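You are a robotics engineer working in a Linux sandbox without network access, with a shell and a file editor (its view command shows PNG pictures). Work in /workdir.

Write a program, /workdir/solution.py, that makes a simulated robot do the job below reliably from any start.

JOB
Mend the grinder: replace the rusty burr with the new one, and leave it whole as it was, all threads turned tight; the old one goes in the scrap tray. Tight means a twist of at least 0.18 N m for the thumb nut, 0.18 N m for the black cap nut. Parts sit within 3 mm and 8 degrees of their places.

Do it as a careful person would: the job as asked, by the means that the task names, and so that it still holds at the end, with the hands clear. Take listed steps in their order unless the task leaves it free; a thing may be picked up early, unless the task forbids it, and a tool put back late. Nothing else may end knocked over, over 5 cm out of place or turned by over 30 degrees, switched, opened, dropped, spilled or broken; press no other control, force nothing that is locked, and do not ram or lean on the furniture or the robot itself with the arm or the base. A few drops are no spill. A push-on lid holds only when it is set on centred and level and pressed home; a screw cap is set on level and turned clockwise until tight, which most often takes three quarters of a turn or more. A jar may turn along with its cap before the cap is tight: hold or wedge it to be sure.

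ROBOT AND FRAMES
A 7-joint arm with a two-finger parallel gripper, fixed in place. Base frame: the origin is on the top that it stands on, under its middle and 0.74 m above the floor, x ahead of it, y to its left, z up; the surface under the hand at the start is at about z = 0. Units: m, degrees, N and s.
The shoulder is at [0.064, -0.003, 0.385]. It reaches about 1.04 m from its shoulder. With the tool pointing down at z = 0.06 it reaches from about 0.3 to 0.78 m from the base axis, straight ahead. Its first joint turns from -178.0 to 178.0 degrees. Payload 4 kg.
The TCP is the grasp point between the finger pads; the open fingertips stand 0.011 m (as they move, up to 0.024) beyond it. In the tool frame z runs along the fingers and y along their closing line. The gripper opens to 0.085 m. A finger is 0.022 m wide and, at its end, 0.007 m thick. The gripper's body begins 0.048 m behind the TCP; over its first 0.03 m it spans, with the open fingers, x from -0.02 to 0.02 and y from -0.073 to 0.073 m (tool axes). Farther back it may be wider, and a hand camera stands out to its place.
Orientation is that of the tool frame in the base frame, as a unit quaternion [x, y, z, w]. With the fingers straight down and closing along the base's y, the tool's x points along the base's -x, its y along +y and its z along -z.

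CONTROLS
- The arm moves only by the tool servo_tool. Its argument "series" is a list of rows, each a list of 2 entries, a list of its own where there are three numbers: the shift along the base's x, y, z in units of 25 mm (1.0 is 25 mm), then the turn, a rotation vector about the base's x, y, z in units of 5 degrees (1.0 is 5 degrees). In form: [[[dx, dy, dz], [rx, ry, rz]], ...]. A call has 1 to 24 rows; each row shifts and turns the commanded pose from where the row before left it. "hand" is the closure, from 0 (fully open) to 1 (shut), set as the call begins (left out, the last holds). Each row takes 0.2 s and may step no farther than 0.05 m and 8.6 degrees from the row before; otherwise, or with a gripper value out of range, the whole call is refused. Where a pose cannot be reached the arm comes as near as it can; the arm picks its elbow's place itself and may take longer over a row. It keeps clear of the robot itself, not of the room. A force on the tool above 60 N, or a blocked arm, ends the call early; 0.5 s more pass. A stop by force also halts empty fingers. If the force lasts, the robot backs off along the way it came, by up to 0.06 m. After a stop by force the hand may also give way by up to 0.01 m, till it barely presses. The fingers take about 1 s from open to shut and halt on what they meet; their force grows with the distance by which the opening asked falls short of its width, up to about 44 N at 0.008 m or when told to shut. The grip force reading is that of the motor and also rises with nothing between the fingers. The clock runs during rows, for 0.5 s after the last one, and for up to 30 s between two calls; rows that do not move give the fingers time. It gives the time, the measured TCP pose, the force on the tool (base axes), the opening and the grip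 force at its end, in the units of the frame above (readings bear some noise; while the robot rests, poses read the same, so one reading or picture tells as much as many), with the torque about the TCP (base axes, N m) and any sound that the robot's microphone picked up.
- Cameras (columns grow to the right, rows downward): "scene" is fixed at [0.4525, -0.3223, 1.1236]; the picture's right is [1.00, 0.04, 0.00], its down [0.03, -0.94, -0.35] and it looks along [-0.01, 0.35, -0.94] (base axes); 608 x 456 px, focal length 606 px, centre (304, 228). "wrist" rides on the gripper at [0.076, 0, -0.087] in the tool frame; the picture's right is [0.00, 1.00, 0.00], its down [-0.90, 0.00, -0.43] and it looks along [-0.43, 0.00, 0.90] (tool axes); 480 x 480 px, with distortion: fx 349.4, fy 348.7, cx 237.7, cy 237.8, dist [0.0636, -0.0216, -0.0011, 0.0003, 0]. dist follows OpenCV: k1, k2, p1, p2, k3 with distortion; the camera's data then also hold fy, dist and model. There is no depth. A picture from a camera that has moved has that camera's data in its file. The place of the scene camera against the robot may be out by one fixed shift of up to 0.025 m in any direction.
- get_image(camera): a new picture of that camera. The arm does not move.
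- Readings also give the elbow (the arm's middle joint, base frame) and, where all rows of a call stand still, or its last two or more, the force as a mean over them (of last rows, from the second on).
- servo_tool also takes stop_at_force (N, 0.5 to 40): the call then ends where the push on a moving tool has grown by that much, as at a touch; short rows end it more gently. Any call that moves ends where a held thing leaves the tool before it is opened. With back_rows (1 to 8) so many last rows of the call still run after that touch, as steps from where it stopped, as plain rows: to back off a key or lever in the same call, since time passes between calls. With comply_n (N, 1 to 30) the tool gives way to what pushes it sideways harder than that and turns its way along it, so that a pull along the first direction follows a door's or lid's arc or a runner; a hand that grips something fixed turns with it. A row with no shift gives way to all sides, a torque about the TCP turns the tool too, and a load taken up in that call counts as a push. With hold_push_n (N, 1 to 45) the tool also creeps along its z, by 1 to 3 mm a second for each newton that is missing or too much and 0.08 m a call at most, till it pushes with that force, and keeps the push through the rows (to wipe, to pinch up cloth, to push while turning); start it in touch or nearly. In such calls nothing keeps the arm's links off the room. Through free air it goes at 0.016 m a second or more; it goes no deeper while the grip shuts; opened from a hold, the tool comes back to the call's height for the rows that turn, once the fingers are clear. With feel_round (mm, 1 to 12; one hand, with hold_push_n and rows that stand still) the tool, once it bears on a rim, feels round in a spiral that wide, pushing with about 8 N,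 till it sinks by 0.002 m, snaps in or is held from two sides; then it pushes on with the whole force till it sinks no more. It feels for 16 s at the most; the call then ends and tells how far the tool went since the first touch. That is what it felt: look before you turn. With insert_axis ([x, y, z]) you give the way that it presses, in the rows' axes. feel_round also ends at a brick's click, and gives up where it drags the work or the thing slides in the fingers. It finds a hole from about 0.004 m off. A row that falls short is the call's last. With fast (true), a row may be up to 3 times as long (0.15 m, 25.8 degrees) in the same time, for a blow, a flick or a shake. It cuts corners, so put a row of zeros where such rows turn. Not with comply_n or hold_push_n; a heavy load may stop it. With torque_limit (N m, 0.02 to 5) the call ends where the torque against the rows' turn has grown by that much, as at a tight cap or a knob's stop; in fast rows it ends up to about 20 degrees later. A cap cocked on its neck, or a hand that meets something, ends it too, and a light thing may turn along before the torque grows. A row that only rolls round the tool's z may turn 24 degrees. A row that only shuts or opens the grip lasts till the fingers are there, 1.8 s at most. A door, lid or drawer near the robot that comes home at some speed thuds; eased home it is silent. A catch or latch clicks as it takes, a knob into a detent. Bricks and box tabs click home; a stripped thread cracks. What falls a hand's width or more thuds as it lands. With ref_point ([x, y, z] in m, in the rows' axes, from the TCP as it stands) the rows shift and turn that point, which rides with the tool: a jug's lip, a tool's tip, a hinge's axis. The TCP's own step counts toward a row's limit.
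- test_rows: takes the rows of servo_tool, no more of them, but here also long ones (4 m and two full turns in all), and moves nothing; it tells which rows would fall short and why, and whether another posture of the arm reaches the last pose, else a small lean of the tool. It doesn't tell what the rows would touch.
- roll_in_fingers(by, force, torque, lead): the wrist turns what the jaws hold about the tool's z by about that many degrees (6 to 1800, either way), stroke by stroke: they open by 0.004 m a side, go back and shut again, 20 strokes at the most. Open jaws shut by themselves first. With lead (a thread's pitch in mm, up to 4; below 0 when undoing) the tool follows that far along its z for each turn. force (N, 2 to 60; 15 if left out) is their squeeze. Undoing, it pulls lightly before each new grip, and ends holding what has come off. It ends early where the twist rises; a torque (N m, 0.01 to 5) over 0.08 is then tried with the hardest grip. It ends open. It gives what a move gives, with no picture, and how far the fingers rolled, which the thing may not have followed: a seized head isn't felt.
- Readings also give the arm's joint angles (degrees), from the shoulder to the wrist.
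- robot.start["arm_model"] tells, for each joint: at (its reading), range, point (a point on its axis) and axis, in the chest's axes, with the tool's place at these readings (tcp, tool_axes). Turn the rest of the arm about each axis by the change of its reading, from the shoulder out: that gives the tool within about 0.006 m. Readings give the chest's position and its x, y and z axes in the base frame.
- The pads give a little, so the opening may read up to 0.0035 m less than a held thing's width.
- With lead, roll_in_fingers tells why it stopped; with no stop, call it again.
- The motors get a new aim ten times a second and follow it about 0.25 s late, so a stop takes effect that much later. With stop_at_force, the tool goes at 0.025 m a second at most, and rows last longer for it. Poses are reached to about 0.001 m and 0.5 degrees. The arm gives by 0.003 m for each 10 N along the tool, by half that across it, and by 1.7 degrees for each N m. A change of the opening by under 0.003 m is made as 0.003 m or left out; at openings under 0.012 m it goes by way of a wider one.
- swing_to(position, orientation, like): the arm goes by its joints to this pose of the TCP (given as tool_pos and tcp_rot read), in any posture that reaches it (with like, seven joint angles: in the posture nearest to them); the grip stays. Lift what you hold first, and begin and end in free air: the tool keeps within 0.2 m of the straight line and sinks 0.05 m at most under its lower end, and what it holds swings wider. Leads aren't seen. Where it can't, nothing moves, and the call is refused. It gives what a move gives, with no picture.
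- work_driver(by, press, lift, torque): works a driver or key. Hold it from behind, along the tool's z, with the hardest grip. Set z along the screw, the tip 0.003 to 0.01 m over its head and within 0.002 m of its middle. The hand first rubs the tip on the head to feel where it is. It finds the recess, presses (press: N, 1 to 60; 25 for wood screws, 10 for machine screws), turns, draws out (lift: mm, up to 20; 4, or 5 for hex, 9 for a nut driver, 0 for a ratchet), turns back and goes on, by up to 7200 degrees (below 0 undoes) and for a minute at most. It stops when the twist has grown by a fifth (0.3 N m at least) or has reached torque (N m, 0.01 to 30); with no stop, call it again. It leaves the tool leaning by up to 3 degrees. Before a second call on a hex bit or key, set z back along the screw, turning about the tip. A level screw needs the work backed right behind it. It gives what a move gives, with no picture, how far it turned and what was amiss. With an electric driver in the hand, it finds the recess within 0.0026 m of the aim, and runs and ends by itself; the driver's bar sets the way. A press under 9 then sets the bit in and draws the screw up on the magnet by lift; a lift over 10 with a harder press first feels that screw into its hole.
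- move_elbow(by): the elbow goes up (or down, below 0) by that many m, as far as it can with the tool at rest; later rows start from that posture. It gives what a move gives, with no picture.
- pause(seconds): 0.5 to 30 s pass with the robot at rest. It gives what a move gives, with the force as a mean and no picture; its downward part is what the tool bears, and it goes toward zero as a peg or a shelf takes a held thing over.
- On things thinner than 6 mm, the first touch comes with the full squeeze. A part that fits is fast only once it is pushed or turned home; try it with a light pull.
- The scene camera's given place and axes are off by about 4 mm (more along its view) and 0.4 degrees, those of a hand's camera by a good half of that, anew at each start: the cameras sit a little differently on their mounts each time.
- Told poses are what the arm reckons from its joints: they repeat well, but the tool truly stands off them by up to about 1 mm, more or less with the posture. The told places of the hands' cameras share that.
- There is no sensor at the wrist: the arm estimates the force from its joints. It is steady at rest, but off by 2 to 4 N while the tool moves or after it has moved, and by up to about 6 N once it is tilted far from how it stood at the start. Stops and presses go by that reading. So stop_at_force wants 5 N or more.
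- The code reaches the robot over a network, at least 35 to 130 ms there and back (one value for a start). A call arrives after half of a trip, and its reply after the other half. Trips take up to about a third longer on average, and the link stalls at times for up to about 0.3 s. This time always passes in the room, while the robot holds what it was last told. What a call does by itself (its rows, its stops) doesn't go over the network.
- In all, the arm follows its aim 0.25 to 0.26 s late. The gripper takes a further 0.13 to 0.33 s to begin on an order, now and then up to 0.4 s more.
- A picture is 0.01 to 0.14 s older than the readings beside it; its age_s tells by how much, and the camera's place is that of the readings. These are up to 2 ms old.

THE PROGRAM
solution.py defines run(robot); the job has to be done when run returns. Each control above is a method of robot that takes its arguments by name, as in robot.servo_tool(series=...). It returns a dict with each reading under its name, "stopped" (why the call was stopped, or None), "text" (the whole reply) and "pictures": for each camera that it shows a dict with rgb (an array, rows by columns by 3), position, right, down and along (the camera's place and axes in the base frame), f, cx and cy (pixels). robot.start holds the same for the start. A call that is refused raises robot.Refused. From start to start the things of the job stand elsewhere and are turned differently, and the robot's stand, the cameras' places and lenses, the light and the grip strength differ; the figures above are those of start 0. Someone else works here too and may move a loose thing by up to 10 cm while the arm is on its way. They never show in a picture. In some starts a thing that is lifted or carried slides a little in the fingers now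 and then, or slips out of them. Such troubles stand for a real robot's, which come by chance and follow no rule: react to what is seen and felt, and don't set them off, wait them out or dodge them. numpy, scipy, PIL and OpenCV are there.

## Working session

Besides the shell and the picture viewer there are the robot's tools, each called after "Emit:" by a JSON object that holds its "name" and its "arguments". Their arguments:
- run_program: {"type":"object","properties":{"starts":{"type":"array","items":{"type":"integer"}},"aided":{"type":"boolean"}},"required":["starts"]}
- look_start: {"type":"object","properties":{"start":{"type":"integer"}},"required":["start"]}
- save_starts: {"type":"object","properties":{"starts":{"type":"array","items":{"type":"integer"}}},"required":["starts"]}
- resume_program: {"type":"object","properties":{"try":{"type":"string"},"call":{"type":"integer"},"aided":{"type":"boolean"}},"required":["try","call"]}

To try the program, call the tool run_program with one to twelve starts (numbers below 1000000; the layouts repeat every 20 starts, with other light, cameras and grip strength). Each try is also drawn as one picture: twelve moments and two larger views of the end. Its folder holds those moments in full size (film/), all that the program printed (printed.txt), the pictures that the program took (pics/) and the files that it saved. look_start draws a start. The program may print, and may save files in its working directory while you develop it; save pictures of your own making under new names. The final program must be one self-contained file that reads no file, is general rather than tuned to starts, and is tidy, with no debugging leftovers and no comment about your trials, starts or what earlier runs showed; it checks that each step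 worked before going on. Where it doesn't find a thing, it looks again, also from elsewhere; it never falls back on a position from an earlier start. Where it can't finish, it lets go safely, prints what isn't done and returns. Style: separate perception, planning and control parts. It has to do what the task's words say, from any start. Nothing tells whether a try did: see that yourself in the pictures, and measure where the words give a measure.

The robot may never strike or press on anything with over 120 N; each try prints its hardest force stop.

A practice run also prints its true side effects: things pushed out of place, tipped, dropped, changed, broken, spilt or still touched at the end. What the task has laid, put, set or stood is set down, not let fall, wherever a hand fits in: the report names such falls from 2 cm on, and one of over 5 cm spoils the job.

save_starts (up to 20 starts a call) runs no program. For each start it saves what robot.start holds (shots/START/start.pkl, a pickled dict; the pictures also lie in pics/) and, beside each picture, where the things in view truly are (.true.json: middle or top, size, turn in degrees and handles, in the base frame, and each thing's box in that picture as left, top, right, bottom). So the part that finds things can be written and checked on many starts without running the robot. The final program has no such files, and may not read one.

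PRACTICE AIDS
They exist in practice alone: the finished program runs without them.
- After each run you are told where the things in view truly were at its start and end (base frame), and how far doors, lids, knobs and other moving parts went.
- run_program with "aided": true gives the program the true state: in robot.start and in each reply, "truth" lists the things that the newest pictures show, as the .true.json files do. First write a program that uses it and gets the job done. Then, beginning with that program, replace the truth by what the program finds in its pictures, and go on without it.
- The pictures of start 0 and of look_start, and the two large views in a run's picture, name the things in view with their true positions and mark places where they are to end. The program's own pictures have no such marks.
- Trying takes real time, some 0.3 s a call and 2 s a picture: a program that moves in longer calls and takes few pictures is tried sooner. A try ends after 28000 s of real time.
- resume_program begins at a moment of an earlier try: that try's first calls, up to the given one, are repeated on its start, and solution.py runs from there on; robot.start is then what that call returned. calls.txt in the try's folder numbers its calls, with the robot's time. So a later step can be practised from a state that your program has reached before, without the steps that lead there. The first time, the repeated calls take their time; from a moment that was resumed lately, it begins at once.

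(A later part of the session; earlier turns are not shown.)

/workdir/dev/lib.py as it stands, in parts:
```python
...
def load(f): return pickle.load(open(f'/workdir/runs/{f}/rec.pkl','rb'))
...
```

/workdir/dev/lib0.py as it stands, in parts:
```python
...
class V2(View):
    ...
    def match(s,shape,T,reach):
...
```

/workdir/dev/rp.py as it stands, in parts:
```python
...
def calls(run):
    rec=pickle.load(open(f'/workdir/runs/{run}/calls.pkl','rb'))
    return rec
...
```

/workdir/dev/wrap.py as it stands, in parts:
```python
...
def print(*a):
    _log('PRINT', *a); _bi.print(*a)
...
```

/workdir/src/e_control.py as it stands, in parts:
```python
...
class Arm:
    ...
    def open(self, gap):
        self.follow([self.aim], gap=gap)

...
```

Emit:
{"name": "run_program", "arguments": {"starts": [0,1,2,3,4,5,6,7,8,9,10,15], "aided": true}}

```text
start 0: the program ran to its end; ended at 1050 s after 434 calls; force stops 0; side effects: none; picture: runs/013_start0/film.png
truly, at the start (base frame, m): new burr middle [0.732, 0.013, 0.018], turned -91.0 degrees; grinder hopper middle [0.45, 0.16, 0.1], turned 0.0 degrees; black collar middle [0.45, 0.16, 0.137], turned 0.0 degrees; grinder crank middle [0.45, 0.204, 0.168], turned 90.0 degrees; thumb nut middle [0.365, 0.16, 0.087], turned 0.0 degrees; thumb nut middle [0.535, 0.16, 0.087], turned 0.0 degrees; black cap nut middle [0.45, 0.16, 0.167], turned 0.0 degrees; rusty burr middle [0.45, 0.16, 0.088], turned 0.0 degrees; bmill scrap top [0.8, 0.16, 0.004], turned 0.0 degrees; leaflet middle [0.151, 0.381, 0.133], turned -10.0 degrees
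truly, at the end (base frame, m): new burr middle [0.45, 0.16, 0.088], turned -91.0 degrees; grinder hopper middle [0.45, 0.16, 0.1], turned 0.0 degrees; black collar middle [0.45, 0.159, 0.137], turned -14.0 degrees; grinder crank middle [0.452, 0.203, 0.168], turned 87.0 degrees; thumb nut middle [0.365, 0.16, 0.087], turned -174.0 degrees; thumb nut middle [0.535, 0.16, 0.087], turned -178.0 degrees; black cap nut middle [0.45, 0.16, 0.167], turned -156.0 degrees; rusty burr middle [0.77, 0.143, 0.022], turned 44.0 degrees; bmill scrap top [0.8, 0.16, 0.004], turned 0.0 degrees; leaflet middle [0.151, 0.381, 0.133], turned -10.0 degrees
Done: the burr is changed, the threads are tight and the old burr is in the tray.

start 1: the program ran to its end; ended at 1095 s after 443 calls; force stops 0; side effects: none; picture: runs/013_start1/film.png
truly, at the start (base frame, m): new burr middle [0.395, 0.423, 0.018], turned -112.0 degrees; grinder hopper middle [0.5, 0.29, 0.1], turned -180.0 degrees; black collar middle [0.5, 0.29, 0.137], turned 180.0 degrees; grinder crank middle [0.5, 0.246, 0.168], turned -90.0 degrees; thumb nut middle [0.585, 0.29, 0.087], turned -180.0 degrees; thumb nut middle [0.415, 0.29, 0.087], turned -180.0 degrees; black cap nut middle [0.5, 0.29, 0.167], turned -180.0 degrees; rusty burr middle [0.5, 0.29, 0.088], turned -180.0 degrees; bmill scrap top [0.233, 0.404, 0.004], turned -108.0 degrees; scrap tray middle [0.233, 0.404, 0.015], turned -108.0 degrees
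truly, at the end (base frame, m): new burr middle [0.5, 0.29, 0.088], turned -91.0 degrees; grinder hopper middle [0.5, 0.29, 0.1], turned -180.0 degrees; black collar middle [0.501, 0.291, 0.137], turned 50.0 degrees; grinder crank middle [0.498, 0.246, 0.168], turned -94.0 degrees; thumb nut middle [0.585, 0.29, 0.087], turned -42.0 degrees; thumb nut middle [0.415, 0.29, 0.087], turned 8.0 degrees; black cap nut middle [0.5, 0.29, 0.167], turned -4.0 degrees; rusty burr middle [0.233, 0.404, 0.022], turned -143.0 degrees; bmill scrap top [0.233, 0.404, 0.004], turned -108.0 degrees; scrap tray middle [0.233, 0.404, 0.015], turned -108.0 degrees; leaflet middle [0.764, 0.016, 0.133], turned 174.0 degrees
Done: the burr is changed, the threads are tight and the old burr is in the tray.

start 2: the program ran to its end; ended at 1062 s after 422 calls; force stops 0; side effects: none; picture: runs/013_start2/film.png
truly, at the start (base frame, m): new burr middle [0.555, 0.428, 0.018], turned 127.0 degrees; grinder hopper middle [0.55, 0.29, 0.1], turned -180.0 degrees; black collar middle [0.55, 0.29, 0.137], turned 180.0 degrees; grinder crank middle [0.55, 0.246, 0.168], turned -90.0 degrees; thumb nut middle [0.635, 0.29, 0.087], turned -180.0 degrees; thumb nut middle [0.465, 0.29, 0.087], turned -180.0 degrees; black cap nut middle [0.55, 0.29, 0.167], turned -180.0 degrees; rusty burr middle [0.55, 0.29, 0.088], turned -180.0 degrees; bmill scrap top [0.304, 0.336, 0.004], turned 4.0 degrees; scrap tray middle [0.304, 0.336, 0.015], turned 4.0 degrees
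truly, at the end (base frame, m): new burr middle [0.55, 0.291, 0.088], turned 90.0 degrees; grinder hopper middle [0.55, 0.289, 0.1], turned -180.0 degrees; black collar middle [0.55, 0.291, 0.137], turned 177.0 degrees; grinder crank middle [0.547, 0.246, 0.168], turned -94.0 degrees; thumb nut middle [0.635, 0.29, 0.087], turned -9.0 degrees; thumb nut middle [0.465, 0.29, 0.087], turned 84.0 degrees; black cap nut middle [0.55, 0.29, 0.167], turned 26.0 degrees; rusty burr middle [0.305, 0.337, 0.022], turned -154.0 degrees; bmill scrap top [0.304, 0.336, 0.004], turned 4.0 degrees; scrap tray middle [0.304, 0.336, 0.015], turned 4.0 degrees; leaflet middle [0.76, 0.01, 0.133], turned -165.0 degrees
Done: the burr is changed, the threads are tight and the old burr is in the tray.

start 3: the program ran to its end; ended at 1095 s after 437 calls; force stops 0; side effects: none; picture: runs/013_start3/film.png
truly, at the start (base frame, m): new burr middle [0.511, 0.457, 0.018], turned 105.0 degrees; grinder hopper middle [0.55, 0.34, 0.1], turned -180.0 degrees; black collar middle [0.55, 0.34, 0.137], turned 180.0 degrees; grinder crank middle [0.55, 0.296, 0.168], turned -90.0 degrees; thumb nut middle [0.635, 0.34, 0.087], turned -180.0 degrees; thumb nut middle [0.465, 0.34, 0.087], turned -180.0 degrees; black cap nut middle [0.55, 0.34, 0.167], turned -180.0 degrees; rusty burr middle [0.55, 0.34, 0.088], turned -180.0 degrees; bmill scrap top [0.2, 0.34, 0.004], turned 180.0 degrees; scrap tray middle [0.2, 0.34, 0.015], turned 180.0 degrees
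truly, at the end (base frame, m): new burr middle [0.55, 0.34, 0.088], turned 90.0 degrees; grinder hopper middle [0.55, 0.34, 0.1], turned -180.0 degrees; black collar middle [0.551, 0.341, 0.137], turned 38.0 degrees; grinder crank middle [0.548, 0.296, 0.168], turned -94.0 degrees; thumb nut middle [0.635, 0.34, 0.087], turned 44.0 degrees; thumb nut middle [0.465, 0.34, 0.087], turned 22.0 degrees; black cap nut middle [0.55, 0.34, 0.167], turned 5.0 degrees; rusty burr middle [0.2, 0.341, 0.022], turned -142.0 degrees; bmill scrap top [0.2, 0.34, 0.004], turned 180.0 degrees; leaflet middle [0.677, 0.103, 0.133], turned 176.0 degrees
Done: the burr is changed, the threads are tight and the old burr is in the tray.

start 4: the program ran to its end; ended at 1020 s after 426 calls; force stops 0; side effects: none; picture: runs/013_start4/film.png
truly, at the start (base frame, m): new burr middle [0.634, -0.017, 0.018], turned -140.0 degrees; grinder hopper middle [0.45, 0.16, 0.1], turned 0.0 degrees; black collar middle [0.45, 0.16, 0.137], turned 0.0 degrees; grinder crank middle [0.45, 0.204, 0.168], turned 90.0 degrees; thumb nut middle [0.365, 0.16, 0.087], turned 0.0 degrees; thumb nut middle [0.535, 0.16, 0.087], turned 0.0 degrees; black cap nut middle [0.45, 0.16, 0.167], turned 0.0 degrees; rusty burr middle [0.45, 0.16, 0.088], turned 0.0 degrees; bmill scrap top [0.8, 0.16, 0.004], turned 0.0 degrees
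truly, at the end (base frame, m): new burr middle [0.45, 0.16, 0.088], turned -90.0 degrees; grinder hopper middle [0.45, 0.161, 0.1], turned 0.0 degrees; black collar middle [0.45, 0.159, 0.137], turned -19.0 degrees; grinder crank middle [0.453, 0.204, 0.168], turned 86.0 degrees; thumb nut middle [0.365, 0.16, 0.087], turned -172.0 degrees; thumb nut middle [0.535, 0.16, 0.087], turned -175.0 degrees; black cap nut middle [0.45, 0.16, 0.167], turned -143.0 degrees; rusty burr middle [0.772, 0.144, 0.022], turned -4.0 degrees; bmill scrap top [0.8, 0.16, 0.004], turned 0.0 degrees; leaflet middle [0.289, 0.404, 0.133], turned 3.0 degrees
Trouble while trying to fit the new burr: it slipped out of the fingers.
Done: the burr is changed, the threads are tight and the old burr is in the tray.

start 5: the program ran to its end; ended at 1038 s after 441 calls; force stops 0; side effects: none; picture: runs/013_start5/film.png
truly, at the start (base frame, m): new burr middle [0.232, -0.681, 0.018], turned 141.0 degrees; grinder hopper middle [0.11, -0.5, 0.1], turned -90.0 degrees; black collar middle [0.11, -0.5, 0.137], turned -90.0 degrees; grinder crank middle [0.154, -0.5, 0.168], turned 0.0 degrees; thumb nut middle [0.11, -0.415, 0.087], turned -90.0 degrees; thumb nut middle [0.11, -0.585, 0.087], turned -90.0 degrees; black cap nut middle [0.11, -0.5, 0.167], turned -90.0 degrees; rusty burr middle [0.11, -0.5, 0.088], turned -90.0 degrees; bmill scrap top [0.105, -0.718, 0.004], turned 151.0 degrees; leaflet middle [0.341, -0.244, 0.133], turned -88.0 degrees
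truly, at the end (base frame, m): new burr middle [0.111, -0.5, 0.088], turned 179.0 degrees; grinder hopper middle [0.11, -0.501, 0.1], turned -90.0 degrees; black collar middle [0.109, -0.499, 0.137], turned 138.0 degrees; grinder crank middle [0.154, -0.503, 0.168], turned -4.0 degrees; thumb nut middle [0.11, -0.415, 0.087], turned -58.0 degrees; thumb nut middle [0.11, -0.585, 0.087], turned 79.0 degrees; black cap nut middle [0.11, -0.5, 0.167], turned 79.0 degrees; rusty burr middle [0.105, -0.718, 0.022], turned -42.0 degrees; bmill scrap top [0.105, -0.719, 0.004], turned 151.0 degrees; scrap tray middle [0.105, -0.719, 0.015], turned 151.0 degrees; leaflet middle [0.341, -0.244, 0.133], turned -88.0 degrees
Done: the burr is changed, the threads are tight and the old burr is in the tray.

start 6: the program ran to its end; ended at 1022 s after 436 calls; force stops 0; side effects: none; picture: runs/013_start6/film.png
truly, at the start (base frame, m): new burr middle [0.576, -0.114, 0.018], turned 126.0 degrees; grinder hopper middle [0.55, 0.06, 0.1], turned 0.0 degrees; black collar middle [0.55, 0.06, 0.137], turned 0.0 degrees; grinder crank middle [0.55, 0.104, 0.168], turned 90.0 degrees; thumb nut middle [0.465, 0.06, 0.087], turned 0.0 degrees; thumb nut middle [0.635, 0.06, 0.087], turned 0.0 degrees; black cap nut middle [0.55, 0.06, 0.167], turned 0.0 degrees; rusty burr middle [0.55, 0.06, 0.088], turned 0.0 degrees; bmill scrap top [0.758, 0.039, 0.004], turned 170.0 degrees
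truly, at the end (base frame, m): new burr middle [0.55, 0.059, 0.088], turned 180.0 degrees; grinder hopper middle [0.549, 0.06, 0.1], turned 0.0 degrees; black collar middle [0.55, 0.059, 0.137], turned -83.0 degrees; grinder crank middle [0.552, 0.103, 0.168], turned 87.0 degrees; thumb nut middle [0.465, 0.06, 0.087], turned 160.0 degrees; thumb nut middle [0.635, 0.06, 0.087], turned -118.0 degrees; black cap nut middle [0.55, 0.06, 0.167], turned 165.0 degrees; rusty burr middle [0.758, 0.038, 0.022], turned -10.0 degrees; bmill scrap top [0.758, 0.039, 0.004], turned 170.0 degrees; scrap tray middle [0.758, 0.039, 0.015], turned 170.0 degrees; leaflet middle [0.341, 0.325, 0.133], turned 5.0 degrees
Done: the burr is changed, the threads are tight and the old burr is in the tray.

start 7: the program ran to its end; ended at 1040 s after 431 calls; force stops 0; side effects: none; picture: runs/013_start7/film.png
truly, at the start (base frame, m): new burr middle [0.179, 0.434, 0.018], turned 71.0 degrees; grinder hopper middle [0.5, 0.29, 0.1], turned -180.0 degrees; black collar middle [0.5, 0.29, 0.137], turned 180.0 degrees; grinder crank middle [0.5, 0.246, 0.168], turned -90.0 degrees; thumb nut middle [0.585, 0.29, 0.087], turned -180.0 degrees; thumb nut middle [0.415, 0.29, 0.087], turned -180.0 degrees; black cap nut middle [0.5, 0.29, 0.167], turned -180.0 degrees; rusty burr middle [0.5, 0.29, 0.088], turned -180.0 degrees; bmill scrap top [0.274, 0.292, 0.004], turned -111.0 degrees; scrap tray middle [0.274, 0.292, 0.015], turned -111.0 degrees
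truly, at the end (base frame, m): new burr middle [0.5, 0.29, 0.088], turned -1.0 degrees; grinder hopper middle [0.5, 0.289, 0.1], turned 0.0 degrees; black collar middle [0.5, 0.291, 0.137], turned -163.0 degrees; grinder crank middle [0.497, 0.246, 0.168], turned -94.0 degrees; thumb nut middle [0.585, 0.29, 0.087], turned 2.0 degrees; thumb nut middle [0.415, 0.29, 0.087], turned 21.0 degrees; black cap nut middle [0.5, 0.29, 0.167], turned 12.0 degrees; rusty burr middle [0.275, 0.292, 0.022], turned -171.0 degrees; bmill scrap top [0.274, 0.292, 0.004], turned -111.0 degrees; leaflet middle [0.611, 0.049, 0.133], turned 175.0 degrees; scrap tray middle [0.274, 0.292, 0.015], turned -111.0 degrees
Done: the burr is changed, the threads are tight and the old burr is in the tray.

start 8: the program ran to its end; ended at 1074 s after 436 calls; force stops 0; side effects: none; picture: runs/013_start8/film.png
truly, at the start (base frame, m): new burr middle [0.441, 0.04, 0.018], turned 136.0 degrees; grinder hopper middle [0.559, -0.148, 0.1], turned 135.0 degrees; black collar middle [0.559, -0.148, 0.137], turned 135.0 degrees; grinder crank middle [0.528, -0.179, 0.168], turned -135.0 degrees; thumb nut middle [0.619, -0.208, 0.087], turned 135.0 degrees; thumb nut middle [0.499, -0.088, 0.087], turned 135.0 degrees; black cap nut middle [0.559, -0.148, 0.167], turned 135.0 degrees; rusty burr middle [0.559, -0.148, 0.088], turned 135.0 degrees; bmill scrap top [0.311, 0.099, 0.004], turned 135.0 degrees
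truly, at the end (base frame, m): new burr middle [0.559, -0.148, 0.088], turned 135.0 degrees; grinder hopper middle [0.559, -0.149, 0.1], turned 135.0 degrees; black collar middle [0.56, -0.149, 0.137], turned 139.0 degrees; grinder crank middle [0.526, -0.178, 0.168], turned -138.0 degrees; thumb nut middle [0.619, -0.208, 0.087], turned -51.0 degrees; thumb nut middle [0.499, -0.088, 0.087], turned -23.0 degrees; black cap nut middle [0.559, -0.148, 0.167], turned -30.0 degrees; rusty burr middle [0.309, 0.097, 0.022], turned 171.0 degrees; bmill scrap top [0.311, 0.099, 0.004], turned 135.0 degrees; leaflet middle [0.426, -0.403, 0.133], turned 134.0 degrees
Done: the burr is changed, the threads are tight and the old burr is in the tray.

start 9: the program ran to its end; ended at 1096 s after 437 calls; force stops 0; side effects: none; picture: runs/013_start9/film.png
truly, at the start (base frame, m): new burr middle [0.087, 0.415, 0.018], turned 27.0 degrees; grinder hopper middle [0.5, 0.29, 0.1], turned -180.0 degrees; black collar middle [0.5, 0.29, 0.137], turned 180.0 degrees; grinder crank middle [0.5, 0.246, 0.168], turned -90.0 degrees; thumb nut middle [0.585, 0.29, 0.087], turned -180.0 degrees; thumb nut middle [0.415, 0.29, 0.087], turned -180.0 degrees; black cap nut middle [0.5, 0.29, 0.167], turned -180.0 degrees; rusty burr middle [0.5, 0.29, 0.088], turned -180.0 degrees; bmill scrap top [0.15, 0.29, 0.004], turned 180.0 degrees
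truly, at the end (base frame, m): new burr middle [0.5, 0.29, 0.088], turned 0.0 degrees; grinder hopper middle [0.499, 0.29, 0.1], turned -180.0 degrees; black collar middle [0.5, 0.291, 0.137], turned -166.0 degrees; grinder crank middle [0.497, 0.246, 0.168], turned -94.0 degrees; thumb nut middle [0.585, 0.29, 0.087], turned 2.0 degrees; thumb nut middle [0.415, 0.29, 0.087], turned 0.0 degrees; black cap nut middle [0.5, 0.29, 0.167], turned 3.0 degrees; rusty burr middle [0.151, 0.29, 0.022], turned -153.0 degrees; bmill scrap top [0.15, 0.29, 0.004], turned 180.0 degrees; leaflet middle [0.786, 0.06, 0.133], turned -168.0 degrees
Done: the burr is changed, the threads are tight and the old burr is in the tray.

start 10: the program ran to its end; ended at 1059 s after 435 calls; force stops 0; side effects: none; picture: runs/013_start10/film.png
truly, at the start (base frame, m): new burr middle [0.617, 0.0, 0.018], turned -57.0 degrees; grinder hopper middle [0.45, 0.16, 0.1], turned 0.0 degrees; black collar middle [0.45, 0.16, 0.137], turned 0.0 degrees; grinder crank middle [0.45, 0.204, 0.168], turned 90.0 degrees; thumb nut middle [0.365, 0.16, 0.087], turned 0.0 degrees; thumb nut middle [0.535, 0.16, 0.087], turned 0.0 degrees; black cap nut middle [0.45, 0.16, 0.167], turned 0.0 degrees; rusty burr middle [0.45, 0.16, 0.088], turned 0.0 degrees; bmill scrap top [0.8, 0.16, 0.004], turned 0.0 degrees
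truly, at the end (base frame, m): new burr middle [0.45, 0.159, 0.088], turned 0.0 degrees; grinder hopper middle [0.451, 0.159, 0.1], turned 0.0 degrees; black collar middle [0.449, 0.159, 0.137], turned 8.0 degrees; grinder crank middle [0.453, 0.203, 0.168], turned 86.0 degrees; thumb nut middle [0.365, 0.16, 0.087], turned 39.0 degrees; thumb nut middle [0.535, 0.16, 0.087], turned -146.0 degrees; black cap nut middle [0.45, 0.16, 0.167], turned 161.0 degrees; rusty burr middle [0.801, 0.159, 0.022], turned 0.0 degrees; bmill scrap top [0.8, 0.16, 0.004], turned 0.0 degrees; leaflet middle [0.224, 0.39, 0.133], turned -3.0 degrees
Done: the burr is changed, the threads are tight and the old burr is in the tray.

start 15: the program ran to its end; ended at 1070 s after 444 calls; force stops 0; side effects: none; picture: runs/013_start15/film.png
truly, at the start (base frame, m): new burr middle [0.309, -0.274, 0.018], turned 93.0 degrees; grinder hopper middle [0.24, -0.5, 0.1], turned 90.0 degrees; black collar middle [0.24, -0.5, 0.137], turned 90.0 degrees; grinder crank middle [0.196, -0.5, 0.168], turned 180.0 degrees; thumb nut middle [0.24, -0.585, 0.087], turned 90.0 degrees; thumb nut middle [0.24, -0.415, 0.087], turned 90.0 degrees; black cap nut middle [0.24, -0.5, 0.167], turned 90.0 degrees; rusty burr middle [0.24, -0.5, 0.088], turned 90.0 degrees; bmill scrap top [0.24, -0.15, 0.004], turned 90.0 degrees
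truly, at the end (base frame, m): new burr middle [0.24, -0.5, 0.088], turned 90.0 degrees; grinder hopper middle [0.24, -0.5, 0.1], turned 90.0 degrees; black collar middle [0.241, -0.5, 0.137], turned 153.0 degrees; grinder crank middle [0.196, -0.498, 0.168], turned 176.0 degrees; thumb nut middle [0.24, -0.585, 0.087], turned -67.0 degrees; thumb nut middle [0.24, -0.415, 0.087], turned -90.0 degrees; black cap nut middle [0.24, -0.5, 0.167], turned -68.0 degrees; rusty burr middle [0.254, -0.166, 0.022], turned 125.0 degrees; bmill scrap top [0.24, -0.15, 0.004], turned 90.0 degrees; leaflet middle [-0.027, -0.737, 0.133], turned 86.0 degrees
Trouble while trying to fit the collar: it is not where it was expected.
Done: the burr is changed, the threads are tight and the old burr is in the tray.
```

```bash
cd /workdir; n=$(grep -n "FIT right thumb" runs/013_start9/log.txt | head -1 | cut -d: -f1); sed -n "$n,+75p" runs/013_start9/log.txt | cut -c1-200 | grep -v "\. pic" | sed 's/  */ /g'; grep -A2 "snug\|rollin\|step1[0-9]" runs/009_start9/log.txt | cut -c1-120 | head -20; grep -B1 -A3 "in9\|in10" runs/009_start9/log.txt | cut -c1-150 | head -40
```

```text
 261 625.6 FIT right thumb nut
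 261 625.6 PICK right thumb nut
 263 627.1 . servo 2 d[0.0,0.0,18.1] r[0.0,0.0,0.0] -> p[499.7,289.4,214.4] h-0 F[0.1,-0.5,0.0] Tz-0.12 g33.6 J-1,-34 
 264 630.3 . servo 11 d[-165.8,1.8,-128.4] r[0.0,-0.0,34.0] {'hand': 0.55} -> p[333.6,291.3,86.2] h33 F[-0.8,0.1,1.6] Tz0.07 g37.6 J-6,-24 
 265 631.4 . servo 2 d[0.0,0.0,-1.8] r[0.0,0.0,0.0] {'stop_at_force': 10} -> p[333.6,291.6,83.9] h33 F[-0.7,0.0,1.9] Tz0.01 g37.6 J-6,-24 
 266 631.4 ~ track thumb nut 0.56 at [333.0,291.0,11.0] yaw -177 tilt 0.0 ERR [-0.9,0.1,0.0] dyaw 0.0 truetilt 0 (0.0s)
 268 632.8 . servo 2 d[0.2,-0.1,-9.8] r[0.0,0.0,-0.0] -> p[333.9,291.2,73.8] h33 F[-1.3,0.9,2.1] Tz0.07 g37.6 J-5,-24 
 269 635.2 . servo 4 d[0.0,0.0,-40.0] r[0.0,0.0,0.0] {'stop_at_force': 8} -> p[334.8,291.2,34.3] h33 F[-0.3,0.5,1.3] Tz0.17 g37.6 J-4,-24 
 270 635.2 ~ track thumb nut 0.67 at [333.0,291.0,11.0] yaw -173 tilt 0.0 ERR [-0.8,0.4,0.0] dyaw 0.0 truetilt 0 (0.0s)
 271 636.9 . servo 1 d[0.0,0.0,0.0] r[0.0,0.0,0.0] {'hand': 1.0} -> p[334.7,291.3,34.2] h33 F[-0.4,0.5,1.6] Tz0.22 g26.8 J-4,-24 
 271 636.9 = held [-0.5,0.0,33.8] crook 0.1 square True
 271 636.9 LINE_UP right thumb nut
 273 639.5 . servo 3 d[0.0,0.0,40.0] r[0.0,0.0,0.0] {'stop_at_force': 20} -> p[334.3,291.4,74.5] h33 F[-1.7,0.8,-0.4] Tz0.0 g26.8 J-5,-23 
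 274 644.1 . servo 20 d[80.2,-1.7,61.9] r[0.0,0.0,144.0] -> p[415.2,289.7,136.2] h176 F[-1.1,-0.2,-0.1] Tz0.02 g26.8 J-46,95 
 274 644.1 CHECK_HOLD
 275 644.1 ~ follow thumb nut 0.65 at [415.0,289.0,113.0] yaw -30 tilt 0.2 ERR [-0.2,-0.8,0.0] dyaw 0.0 truetilt 0 (0.0s)
 275 644.1 = held [-0.5,-0.1,33.8] crook 0.1 slid 0.1
 276 645.8 . servo 4 d[-0.2,0.2,-10.1] r[0.0,0.0,0.0] {'stop_at_force': 8} -> p[414.2,289.8,125.8] h177 F[-0.3,-0.3,0.5] Tz0.12 g26.8 J-46,95 
 278 647.1 . servo 2 d[0.8,0.1,-0.2] r[0.0,-0.0,0.0] {'stop_at_force': 8} -> p[414.8,290.2,125.5] h177 F[-0.2,0.0,0.2] Tz0.06 g26.8 J-46,95 
 279 647.1 SCREW_ON right thumb nut
 279 647.1 _START_THREAD
 280 650.5 . servo 17 d[0.0,0.0,-15.6] r[0.0,0.0,0.0] {'stop_at_force': 6} -> p[415.0,289.9,116.3] h177 F[0.5,-0.9,1.4] Tz0.14 g26.8 J-45,94 STOP stopped in row 13: the force on the tool change
 281 651.7 . servo 16 d[0.0,0.0,-2.0] r[-0.0,-1.0,-288.0] {'torque_limit': 0.3} -> p[415.2,289.9,116.0] h-178 F[0.7,-0.2,1.0] Tz0.14 g26.8 J-46,98 STOP stopped in row 3: the torque grew by the 
 282 652.9 . servo 3 d[0.0,0.0,3.0] r[0.0,0.0,0.0] -> p[415.3,290.0,119.2] h-178 F[0.2,-0.3,-0.4] Tz0.04 g26.8 J-46,99 
 283 655.0 . servo 11 d[0.0,0.0,-9.1] r[0.0,0.0,0.0] {'stop_at_force': 6} -> p[415.3,289.9,115.9] h-178 F[0.1,-0.5,0.8] Tz0.04 g26.8 J-46,98 STOP stopped in row 7: the force on the tool changed
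 284 660.0 . servo 16 d[0.0,0.0,-2.0] r[0.0,-1.0,-293.0] {'torque_limit': 0.3} -> p[415.2,289.9,115.3] h-111 F[-1.6,-1.1,3.1] Tz0.07 g26.8 J55,-100 
 285 661.2 . servo 3 d[0.0,0.0,4.4] r[0.0,0.0,0.0] -> p[415.2,289.9,115.3] h-111 F[0.3,1.2,-7.7] Tz0.04 g26.8 J54,-100 
 286 662.2 . servo 2 d[0.0,0.0,-3.0] r[0.0,0.0,0.0] -> p[415.2,289.9,115.3] h-111 F[-1.4,0.1,0.2] Tz0.04 g26.8 J54,-100 
 287 667.5 . servo 16 d[0.2,-0.1,0.0] r[0.0,0.0,300.0] {'hand': 0.55} -> p[415.9,290.3,115.0] h-170 F[-0.5,0.4,0.8] Tz-0.03 g37.9 J-53,101 
 288 674.8 . servo 15 d[0.0,0.0,0.0] r[0.0,0.0,-300.0] {'torque_limit': 0.3, 'hand': 1.0} -> p[415.1,290.2,115.0] h-111 F[-0.3,-0.3,1.4] Tz-0.02 g24.8 J53,-101 
 289 680.1 . servo 16 d[0.0,0.0,-0.8] r[0.0,0.0,300.0] {'hand': 0.55} -> p[416.1,290.2,115.9] h-170 F[0.1,-0.7,0.1] Tz0.07 g37.9 J-52,102 
 290 686.2 . servo 15 d[0.0,0.0,0.0] r[0.0,0.0,-300.0] {'torque_limit': 0.3, 'hand': 1.0} -> p[415.2,289.9,115.7] h-111 F[-1.4,-1.5,4.5] Tz-0.02 g26.4 J56,-100 
 291 691.7 . servo 16 d[0.0,0.0,-0.8] r[0.0,0.0,300.0] {'hand': 0.55} -> p[415.8,290.0,113.4] h-170 F[0.5,-0.7,-0.8] Tz0.02 g37.6 J-52,102 
 292 697.7 . servo 15 d[0.0,0.0,0.0] r[0.0,0.0,-300.0] {'torque_limit': 0.3, 'hand': 1.0} -> p[415.3,289.9,112.8] h-110 F[0.8,0.8,1.0] Tz-0.03 g26.8 J55,-100 
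 293 703.0 . servo 16 d[0.0,0.0,-0.8] r[0.0,0.0,300.0] {'hand': 0.55} -> p[415.6,289.9,113.6] h-170 F[-0.3,-0.6,1.0] Tz-0.01 g37.6 J-52,102 
 294 708.2 . servo 15 d[0.0,0.0,0.0] r[0.0,0.0,-300.0] {'torque_limit': 0.3, 'hand': 1.0} -> p[415.3,290.1,113.8] h-111 F[-3.4,1.2,0.1] Tz-0.07 g24.8 J54,-100 
 295 714.5 . servo 16 d[0.0,0.0,-0.8] r[0.0,0.0,300.0] {'hand': 0.55} -> p[414.3,289.6,112.1] h-171 F[-0.6,-0.5,-0.2] Tz0.03 g37.9 J-53,101 
 296 719.8 . servo 15 d[0.0,0.0,0.0] r[0.0,0.0,-300.0] {'torque_limit': 0.3, 'hand': 1.0} -> p[414.8,289.2,111.6] h-111 F[1.7,-1.3,1.4] Tz-0.03 g26.4 J51,-102 
 297 725.4 . servo 16 d[0.0,0.0,-0.8] r[0.0,0.0,300.0] {'hand': 0.55} -> p[414.8,289.8,111.6] h-170 F[-0.4,-0.1,0.6] Tz-0.03 g37.6 J-53,101 
 298 730.7 . servo 15 d[0.0,0.0,0.0] r[0.0,0.0,-300.0] {'torque_limit': 0.3, 'hand': 1.0} -> p[415.1,289.5,110.8] h-111 F[-0.2,-1.6,0.1] Tz0.1 g26.8 J51,-102 
 299 736.0 . servo 16 d[0.0,0.0,-0.8] r[0.0,0.0,300.0] {'hand': 0.55} -> p[415.4,290.0,110.9] h-170 F[-1.9,-0.4,0.8] Tz0.14 g37.6 J-54,100 
 300 739.3 . servo 15 d[0.0,0.0,0.0] r[0.0,0.0,-300.0] {'torque_limit': 0.3, 'hand': 1.0} -> p[415.0,289.5,110.0] h68 F[-1.5,-1.1,2.4] Tz-0.47 g25.2 J-8,20 STOP stopped in row 8: the torque grew 
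 301 742.5 . servo 8 d[0.4,0.3,-0.0] r[-0.0,-0.0,121.0] {'hand': 0.55} -> p[416.4,290.2,109.5] h-170 F[-1.5,0.2,0.3] Tz0.06 g38.4 J-50,103 
 302 745.0 . servo 15 d[0.0,0.0,0.0] r[0.0,0.0,-300.0] {'torque_limit': 0.3, 'hand': 1.0} -> p[415.2,290.0,109.6] h156 F[-2.4,-1.2,0.7] Tz-0.12 g25.2 J-29,86 STOP stopped in row 3: the torque gre
 302 745.0 LET_GO
 303 746.4 . servo 1 d[0.0,0.0,0.0] r[0.0,0.0,0.0] {'hand': 0.55} -> p[415.3,290.0,109.6] h156 F[-1.3,0.1,1.0] Tz-0.02 g38.4 J-29,86 
 304 748.2 . servo 6 d[0.1,0.2,50.0] r[0.0,0.0,0.0] -> p[414.9,290.1,159.4] h156 F[-1.3,0.3,0.4] Tz-0.13 g37.9 J-33,89 
 305 748.2 ~ follow thumb nut 0.73 at [415.0,289.0,87.0] yaw -180 tilt 0.0 ERR [-0.4,-0.5,0.5] dyaw 0.0 truetilt 0 (0.0s)
 305 748.2 FIT left thumb nut
 305 748.2 PICK left thumb nut
 307 752.9 . servo 18 d[261.6,-33.6,-75.4] r[-0.0,-0.0,-120.0] {'hand': 0.55} -> p[676.7,256.7,83.6] h36 F[-1.2,0.2,0.2] Tz0.14 g38.4 J-4,12 
 308 752.9 ~ track thumb nut 0.53 at [676.0,256.0,11.0] yaw 173 tilt 0.0 ERR [-1.3,-0.3,0.0] dyaw 0.0 truetilt 0 (0.0s)
 310 754.8 . servo 4 d[-0.3,-0.6,-9.3] r[-0.0,-0.0,-14.0] -> p[676.3,255.7,74.6] h23 F[-1.8,-0.1,1.2] Tz0.07 g37.9 J-1,-0 
 311 757.3 . servo 3 d[0.0,0.0,-40.0] r[0.0,0.0,0.0] {'stop_at_force': 8} -> p[676.4,256.1,35.0] h23 F[-0.7,-0.4,1.6] Tz0.1 g37.9 J-1,-0 
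 312 757.3 ~ track thumb nut 0.55 at [676.0,256.0,11.0] yaw -176 tilt 0.0 ERR [-1.2,-0.0,0.0] dyaw 0.0 truetilt 0 (0.0s)
 313 759.0 . servo 1 d[0.0,0.0,0.0] r[0.0,0.0,0.0] {'hand': 1.0} -> p[676.4,256.2,35.2] h23 F[-0.8,-0.1,1.7] Tz0.09 g26.8 J-1,-0 
 313 759.0 = held [0.4,0.0,34.6] crook 0.2 square True
 313 759.0 LINE_UP left thumb nut
 315 761.5 . servo 3 d[0.0,0.0,40.0] r[0.0,0.0,0.0] {'stop_at_force': 20} -> p[676.7,255.9,75.1] h23 F[-1.1,0.0,0.1] Tz-0.19 g26.8 J-1,-0 
 316 766.5 . servo 21 d[-90.6,33.8,61.9] r[0.0,0.0,146.0] -> p[585.5,289.9,137.4] h169 F[-0.5,-0.3,0.5] Tz-0.06 g26.8 J-34,119 
 316 766.5 CHECK_HOLD
 317 766.5 ~ follow thumb nut 0.52 at [584.0,290.0,114.0] yaw -30 tilt 0.2 ERR [-0.5,-0.0,0.7] dyaw 0.0 truetilt 0 (0.0s)
 317 766.5 = held [0.4,-0.1,34.7] crook 0.2 slid 0.1
 318 768.2 . servo 4 d[0.1,-0.3,-10.8] r[-0.0,-0.0,-0.0] {'stop_at_force': 8} -> p[585.0,289.0,126.2] h169 F[-1.0,-0.1,0.7] Tz0.08 g26.8 J-33,119 
 320 769.4 . servo 2 d[0.5,0.6,0.5] r[-0.0,-0.0,-0.0] {'stop_at_force': 8} -> p[586.2,289.5,127.2] h169 F[-0.9,0.3,-0.2] Tz-0.07 g26.8 J-33,118 
rollin t633.9 p[0.584, 0.2888, 0.1137] e[0.0, 0.0, 0.0] h42.6 F[-0.4, 0.0, 0.4] T[0.14, -0.06, -0.16] gap 0.0404 0.0 J3,
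    >> fingers rolled: 22.0
    >> strokes: 2
--
step10 t774.9 p[0.4157, 0.2896, 0.1108] e[0.1, -0.2, -0.2] h-11.9 F[-0.5, 0.4, 1.2] T[0.18, -0.16, 0.37] gap 0.0264 39.0
step11 t776.1 p[0.4157, 0.2896, 0.1108] e[0.1, -0.2, -0.2] h-13.8 F[-1.2, 0.2, 2.2] T[-0.37, -0.1, 0.27] gap 0.0268 39.2
step12 t777.4 p[0.4155, 0.2896, 0.1108] e[-0.1, -0.2, -0.2] h-15.7 F[-1.5, -0.1, 1.6] T[0.12, -0.07, 0.16] gap 0.0268 39
step13 t778.6 p[0.4157, 0.2895, 0.1108] e[0.1, -0.3, -0.2] h-18.1 F[-0.9, 0.2, 2.5] T[-0.14, 0.09, 0.11] gap 0.0268 38.6
step14 t779.8 p[0.4157, 0.2895, 0.1107] e[0.1, -0.3, -0.3] h-20.0 F[-0.3, 0.4, 1.3] T[0.04, -0.1, 0.1] gap 0.0268 39.0 J
step15 t781.1 p[0.4157, 0.2895, 0.1107] e[0.1, -0.3, -0.3] h-21.8 F[-0.6, -0.5, 1.7] T[0.15, 0.09, 0.06] gap 0.0268 38.5
    TRUE grinder crank [0.22, 0.447, 0.024] -90.0 0
    TRUE thumb nut [0.585, 0.29, 0.087] -70.0 0
--
rollin t972.5 p[0.5003, 0.2898, 0.1859] e[0.0, 0.0, 0.0] h-6.3 F[0.4, -0.3, 0.6] T[0.04, 0.13, 0.21] gap 0.0391 0.0 J3,7
    >> fingers rolled: 80.0
    >> strokes: 2
in8 dz -4.8 t595.0 p[0.5853, 0.2898, 0.1141] e[-0.5, -0.4, 0.9] h-76.2 F[1.0, -1.9, 1.0] T[-0.13, 0.07, 0.01] gap 0.0268 38.6 J3,7 51.0,-73.6
in9 dz -5.4 t607.6 p[0.5853, 0.2894, 0.1135] e[-0.5, -0.8, 0.1] h-76.5 F[-1.2, -4.5, 0.5] T[-0.05, -0.01, 0.2] gap 0.0248 38.4 J3,7 52.7,-73.2
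in10 dz -5.5 t616.5 p[0.5857, 0.2902, 0.1134] e[0.0, 0.0, 0.0] h35.2 F[0.1, 0.2, 1.0] T[0.03, -0.07, -0.2] gap 0.0264 38.7 J3,7 -0.6,6.3
    >> stopped in row 8: the torque grew by the amount asked; the commanded pose is now the measured one
    TRUE grinder crank [0.22, 0.447, 0.024] -90.0 0
    TRUE thumb nut [0.585, 0.29, 0.087] -65.0 0
--
in8 dz -4.6 t742.2 p[0.4149, 0.2904, 0.1124] e[-0.7, 0.9, 0.6] h-65.6 F[-3.1, 0.8, 4.7] T[-0.01, 0.07, 0.04] gap 0.0268 38.7 J3,7 29.0,-74.0
in9 dz -5.3 t752.4 p[0.4151, 0.2898, 0.1117] e[-0.5, 0.3, 0.5] h-65.7 F[-0.8, -1.1, 3.8] T[-0.22, -0.02, 0.03] gap 0.0248 38.6 J3,7 30.9,-71.6
in10 dz -6.0 t761.2 p[0.4156, 0.2898, 0.111] e[0.0, 0.0, 0.0] h9.1 F[-1.3, 0.2, 1.0] T[0.11, 0.04, -0.23] gap 0.0248 39.1 J3,7 9.0,-19.4
    >> stopped in row 9: the torque grew by the amount asked; the commanded pose is now the measured one
    TRUE grinder crank [0.22, 0.447, 0.024] -90.0 0
    TRUE thumb nut [0.585, 0.29, 0.087] -70.0 0
--
in8 dz -5.4 t941.2 p[0.5001, 0.2899, 0.1871] e[-0.4, -0.9, -0.3] h-72.0 F[-3.7, -3.2, 1.1] T[-0.01, -0.28, 0.19] gap 0.0268 38.9 J3,7 56.6,-68.2
in9 dz -6.1 t951.5 p[0.5003, 0.2895, 0.1864] e[-0.2, -1.3, 0.7] h-72.0 F[-4.3, -4.1, 3.4] T[0.12, -0.15, 0.0] gap 0.0264 38.6 J3,7 56.5,-68.7
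in10 dz -5.7 t960.6 p[0.5003, 0.2899, 0.1868] e[0.0, 0.0, 0.0] h63.2 F[-2.1, 0.5, 1.3] T[-0.19, 0.02, -0.08] gap 0.0264 38.7 J3,7 -2.0,29.1
    >> stopped in row 6: the torque grew by the amount asked; the commanded pose is now the measured one
    TRUE grinder crank [0.498, 0.246, 0.168] -94.0 0
    TRUE black cap nut [0.5, 0.29, 0.167] 136.0 0
```

```bash
cd /workdir; cat > dev/stats.py <<'E'
import sys,glob,re,pickle,collections,numpy as np
runs=sorted(sum((glob.glob(f'/workdir/runs/{a}_start*') for a in sys.argv[1:]),[]))
S=collections.defaultdict(list); texts=collections.Counter()
for r in runs:
    ctx=[]; step=''
    for l in open(r+'/log.txt'):
        m=re.match(r' *\d+ +[\d.]+ ( *)([A-Z_]+)( .*)?$',l)
        if m and m[2]!='PRINT':
            d=len(m[1])//2; ctx=ctx[:d]+[m[2]]
        m=re.match(r' *\d+ +[\d.]+ ( *)~ (\w+) ([a-z ]+) ([\d.]+) at .*?(?:ERR (\S+) dyaw (\S+))?( truetilt \S+)? \(',l)
        if m:
            c=ctx[:len(m[1])//2]; e=eval(m[5])+[float(m[6])] if m[5] else [np.nan]*4
            S[(m[3],'/'.join(c[:1]+c[-1:]),m[2])].append([float(m[4])]+e)
    for n,k,rep in pickle.load(open(r+'/calls.pkl','rb')):
        if isinstance(rep,dict) and n not in('get_image','test_rows','start'):
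            for t in rep['text'].split('\n'):
                if t.split(':')[0] not in ['time','tool_pos','tcp_rot','contact_force','wrist_torque','finger_gap','grasp_force','joint angles','elbow','chest position','chest axes',"joints allow a turn about the tool's z of",'mean force']:
                    texts[re.sub(r'-?[\d.]+','#',t)[:170]]+=1
for k in sorted(S):
    a=np.array(S[k]); print(f'{k[0]:15s}{k[1]:22s}{k[2]:9s} n{len(a):3d} score {a[:,0].min():.2f} {np.median(a[:,0]):.2f} xy {np.nanmax(np.hypot(a[:,1],a[:,2])):.1f} z {np.nanmin(a[:,3]):.1f} {np.nanmax(a[:,3]):.1f} yaw {np.nanmax(np.abs(a[:,4])):.1f}')
for t,c in texts.most_common(): print(c,t)
E
python dev/stats.py 013 2>/dev/null
```

```text
black cap nut  CHECK/CHECK           refine    n 12 score 0.51 0.61 xy 1.4 z -1.2 0.7 yaw 0.0
black cap nut  FIT/CHECK_HOLD        follow    n 12 score 0.55 0.64 xy 1.7 z -0.7 0.7 yaw 0.0
black cap nut  FIT/LET_GO            follow    n 12 score 0.46 0.55 xy 1.3 z -1.7 0.1 yaw 0.0
black cap nut  FIT/PICK              track     n 24 score 0.53 0.61 xy 2.1 z 0.0 0.0 yaw 0.0
black cap nut  TAKE_OFF/CHECK_HOLD   follow    n 12 score 0.53 0.61 xy 1.4 z -2.0 1.4 yaw 0.0
black cap nut  TAKE_OFF/LET_GO       track     n 12 score 0.55 0.61 xy 1.9 z 0.0 0.0 yaw 0.0
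black cap nut  TAKE_OFF/PICK         follow    n 24 score 0.53 0.59 xy 1.6 z -2.1 0.9 yaw 0.0
black collar   CHECK/CHECK           refine    n 12 score 0.31 0.40 xy 1.6 z -0.9 2.2 yaw 0.0
black collar   FIT/CHECK_HOLD        follow    n 12 score 0.51 0.56 xy 1.6 z -0.9 0.5 yaw 0.0
black collar   FIT/LET_GO            follow    n 12 score 0.47 0.54 xy 1.6 z -1.2 1.1 yaw 0.0
black collar   FIT/PICK              track     n 26 score 0.00 0.64 xy 40.1 z 0.0 0.0 yaw 0.0
black collar   FIT/_INSPECT          identify  n  1 score 0.68 0.68 xy 0.9 z 0.0 0.0 yaw 0.0
black collar   TAKE_OFF/CHECK_HOLD   follow    n 12 score 0.48 0.55 xy 1.9 z -0.4 2.1 yaw 0.0
black collar   TAKE_OFF/LET_GO       track     n 12 score 0.57 0.65 xy 1.7 z 0.0 0.0 yaw 0.0
black collar   TAKE_OFF/PICK         follow    n 24 score 0.48 0.60 xy 1.6 z -0.9 2.5 yaw 0.0
bmill scrap    SCRAP/SCRAP           track     n 24 score 0.37 0.57 xy 2.3 z -0.0 -0.0 yaw 0.6
bmill scrap    SURVEY/_INSPECT       identify  n 12 score 0.46 0.59 xy 2.9 z -0.2 0.2 yaw 0.6
grinder crank  CHECK/CHECK           refine    n 12 score 0.19 0.32 xy 2.6 z 0.1 2.5 yaw 3.9
grinder crank  FIT/CHECK_HOLD        follow    n 12 score 0.54 0.63 xy 2.8 z -1.1 0.3 yaw 0.9
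grinder crank  FIT/LET_GO            follow    n 12 score 0.60 0.67 xy 2.2 z -1.0 1.2 yaw 1.0
grinder crank  FIT/PICK              track     n 24 score 0.52 0.62 xy 2.4 z 0.0 0.0 yaw 1.1
grinder crank  TAKE_OFF/CHECK_HOLD   follow    n 12 score 0.39 0.49 xy 2.4 z -1.1 4.1 yaw 0.8
grinder crank  TAKE_OFF/LET_GO       track     n 12 score 0.52 0.60 xy 1.9 z 0.0 0.0 yaw 0.8
grinder crank  TAKE_OFF/PICK         follow    n 24 score 0.57 0.67 xy 1.8 z 0.1 3.7 yaw 0.6
grinder hopper CHECK/CHECK           refine    n 12 score 0.53 0.61 xy 1.8 z -1.9 1.3 yaw 0.7
grinder hopper FIT/CHECK_HOLD        follow    n 12 score 0.44 0.49 xy 2.0 z -1.5 0.3 yaw 0.7
grinder hopper FIT/LET_GO            follow    n 12 score 0.59 0.64 xy 1.8 z -3.0 0.6 yaw 0.7
grinder hopper FIT/PICK              track     n 24 score 0.51 0.56 xy 2.1 z 0.0 0.0 yaw 1.0
grinder hopper TAKE_OFF/CHECK_HOLD   follow    n 12 score 0.50 0.54 xy 1.4 z -1.6 1.0 yaw 0.7
grinder hopper TAKE_OFF/LET_GO       track     n 12 score 0.55 0.59 xy 2.4 z 0.0 0.0 yaw 1.0
grinder hopper TAKE_OFF/PICK         follow    n 24 score 0.51 0.58 xy 1.7 z -1.4 0.6 yaw 0.6
new burr       FIT/CHECK_HOLD        follow    n 12 score 0.47 0.55 xy 2.2 z -0.4 0.8 yaw 0.9
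new burr       FIT/LET_GO            follow    n 11 score 0.42 0.50 xy 1.5 z -3.9 1.2 yaw 2.5
new burr       FIT/PICK              track     n 24 score 0.42 0.53 xy 1.9 z 0.0 0.0 yaw 1.1
new burr       FIT/_INSPECT          identify  n  1 score 0.50 0.50 xy 1.3 z 0.0 0.0 yaw 3.5
new burr       SURVEY/_INSPECT       identify  n 12 score 0.37 0.47 xy 2.0 z 0.0 0.1 yaw 1.1
rusty burr     SCRAP/CHECK_HOLD      follow    n 12 score 0.57 0.65 xy 1.6 z -1.0 1.5 yaw 1.9
rusty burr     SCRAP/LET_GO          track     n 12 score 0.40 0.67 xy 3.4 z 0.0 3.0 yaw 1.0
rusty burr     SCRAP/PICK            follow    n 24 score 0.33 0.44 xy 1.6 z -1.7 4.1 yaw 3.5
thumb nut      CHECK/CHECK           refine    n 24 score 0.61 0.71 xy 1.8 z -0.4 2.4 yaw 0.0
thumb nut      FIT/CHECK_HOLD        follow    n 24 score 0.51 0.60 xy 2.3 z -0.9 1.2 yaw 0.0
thumb nut      FIT/LET_GO            follow    n 24 score 0.53 0.67 xy 1.3 z -1.3 2.3 yaw 0.0
thumb nut      FIT/PICK              track     n 48 score 0.40 0.68 xy 2.4 z 0.0 0.0 yaw 0.0
thumb nut      TAKE_OFF/CHECK_HOLD   follow    n 24 score 0.46 0.63 xy 2.2 z -1.5 2.8 yaw 0.0
thumb nut      TAKE_OFF/LET_GO       track     n 24 score 0.41 0.61 xy 2.0 z 0.0 0.0 yaw 0.0
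thumb nut      TAKE_OFF/PICK         follow    n 48 score 0.54 0.67 xy 1.6 z -1.4 2.4 yaw 0.0
192 stopped in row #: the force on the tool changed by as much as was asked; the commanded pose now lies on the row's line, as far along as the tool got
110 stopped in row #: the torque grew by the amount asked; the commanded pose is now the measured one
6 the tool went since the first touch: [#, #, #]
6 stopped in row #: it sank and bears again, or is held from two sides; the commanded pose is now the measured one
1 stopped in row #: the held thing left the tool; the commanded pose is now the measured one
```

```bash
cd /workdir; cat > dev/strokes.py <<'E'
import sys,glob,re
for r in sorted(sum((glob.glob(f'/workdir/runs/{a}_start*') for a in sys.argv[1:]),[])):
    out=''; h=None
    for l in open(r+'/log.txt'):
        if ' SCREW_ON' in l: out+='\n    '
        m=re.search(r' h(-?\d+) F',l)
        if 'torque_limit' in l and m:
            t=(h-int(m[1])+30)%360-30
            out+=f"{t}{'!' if 'STOP' in l else ''} "
        if 'feel_round' in l: out+='F '
        if m: h=int(m[1])
    g=re.findall(r'grasp_force',"")
    print(r.split('/')[-1],out)
E
python dev/strokes.py 013; grep -h "END cpu" runs/013_*/log.txt | tr '\n' ' '
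```

```text
013_start0 
    -4! 295 300 300 300 144! 301 300 276! 9! 
    -4! 295 301 300 300 301 300! 300 117! 4! 
    -3! 297 235! 301 301 301 300 300 168! 25! 
013_start1 
    -4! 292 300 300 300 300 300 300 99! 22! 
    -1! 290 300 300 300 301 300 301 115! 17! F F 
    -7! 292 300 300 300 300 300 300 94! 30! 
013_start10 
    295 301 300 44! 300 301 301 301 23! 22! 
    285 300 127! 300 301 301 301 297! 2! 
    -4! 294 91! 301 121! 52! 301 300 300 301 33! 112! 32! 
013_start15 
    290 301 300 301 301 301 301 104! 18! 
    292 300 300 300 300 300 300 85! 2! F 
    289 300 300 300 300 300 300 89! 2! 
013_start2 
    294 301 300 300 300 300 300 88! 4! 
    288 300 300 301 300 300 301 110! 30! 
    293 300 300 301 199! 300 299 224! 2! 
013_start3 
    -2! 300 300 53! 300 300 300 300 300 48! 11! 
    292 301 301 300 300 300 301 32! 68! 23! 
    -3! 295 300 300 300 218! 300 300 201! 25! 
013_start4 
    -4! 293 300 300 300 300 300 142! 268! 6! 
    289 258! 133! 300 300 300 300 298! 3! 
    290 300 300 300 301 300 300 76! 24! 
013_start5 
    -4! 290 300 300 300 300 300 300 111! 11! 
    -4! 289 300 300 300 300 300 300 112! 11! 
    -8! 296 301 300 301 301 301 301 98! 8! 
013_start6 
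    288 300 300 300 300 49! 300 300 69! 27! 
    -1! 301 301 301 301 301 301 301 111! 23! 
    -5! 293 300 300 300 300 300 300 103! 14! 
013_start7 
    -3! 293 301 301 300 300 301 300 134! 10! 
    293 300 300 300 300 300 300 102! 20! 
    -3! 297 300 300 300 300 300 301 101! 12! 
013_start8 
    -3! 294 300 300 300 300 300 300 103! 3! 
    292 301 301 300 300 300 301 108! 23! F F 
    -5! 295 301 301 300 301 301 299 97! 7! 
013_start9 
    -5! 293 301 301 300 301 300 301 122! 34! 
    -4! 294 300 300 300 301 300 301 104! 20! F 
    294 300 300 300 300 300 300 113! 22! 
 434 1049.8 END cpu 24  443 1095.3 END cpu 23  435 1059.0 END cpu 24  444 1070.3 END cpu 24  422 1062.0 END cpu 23  437 1094.8 END cpu 24  426 1019.9 END cpu 32  441 1037.8 END cpu 23  436 1021.6 END cpu 22  431 1040.0 END cpu 24  436 1073.6 END cpu 26  437 1095.8 END cpu 26 
```

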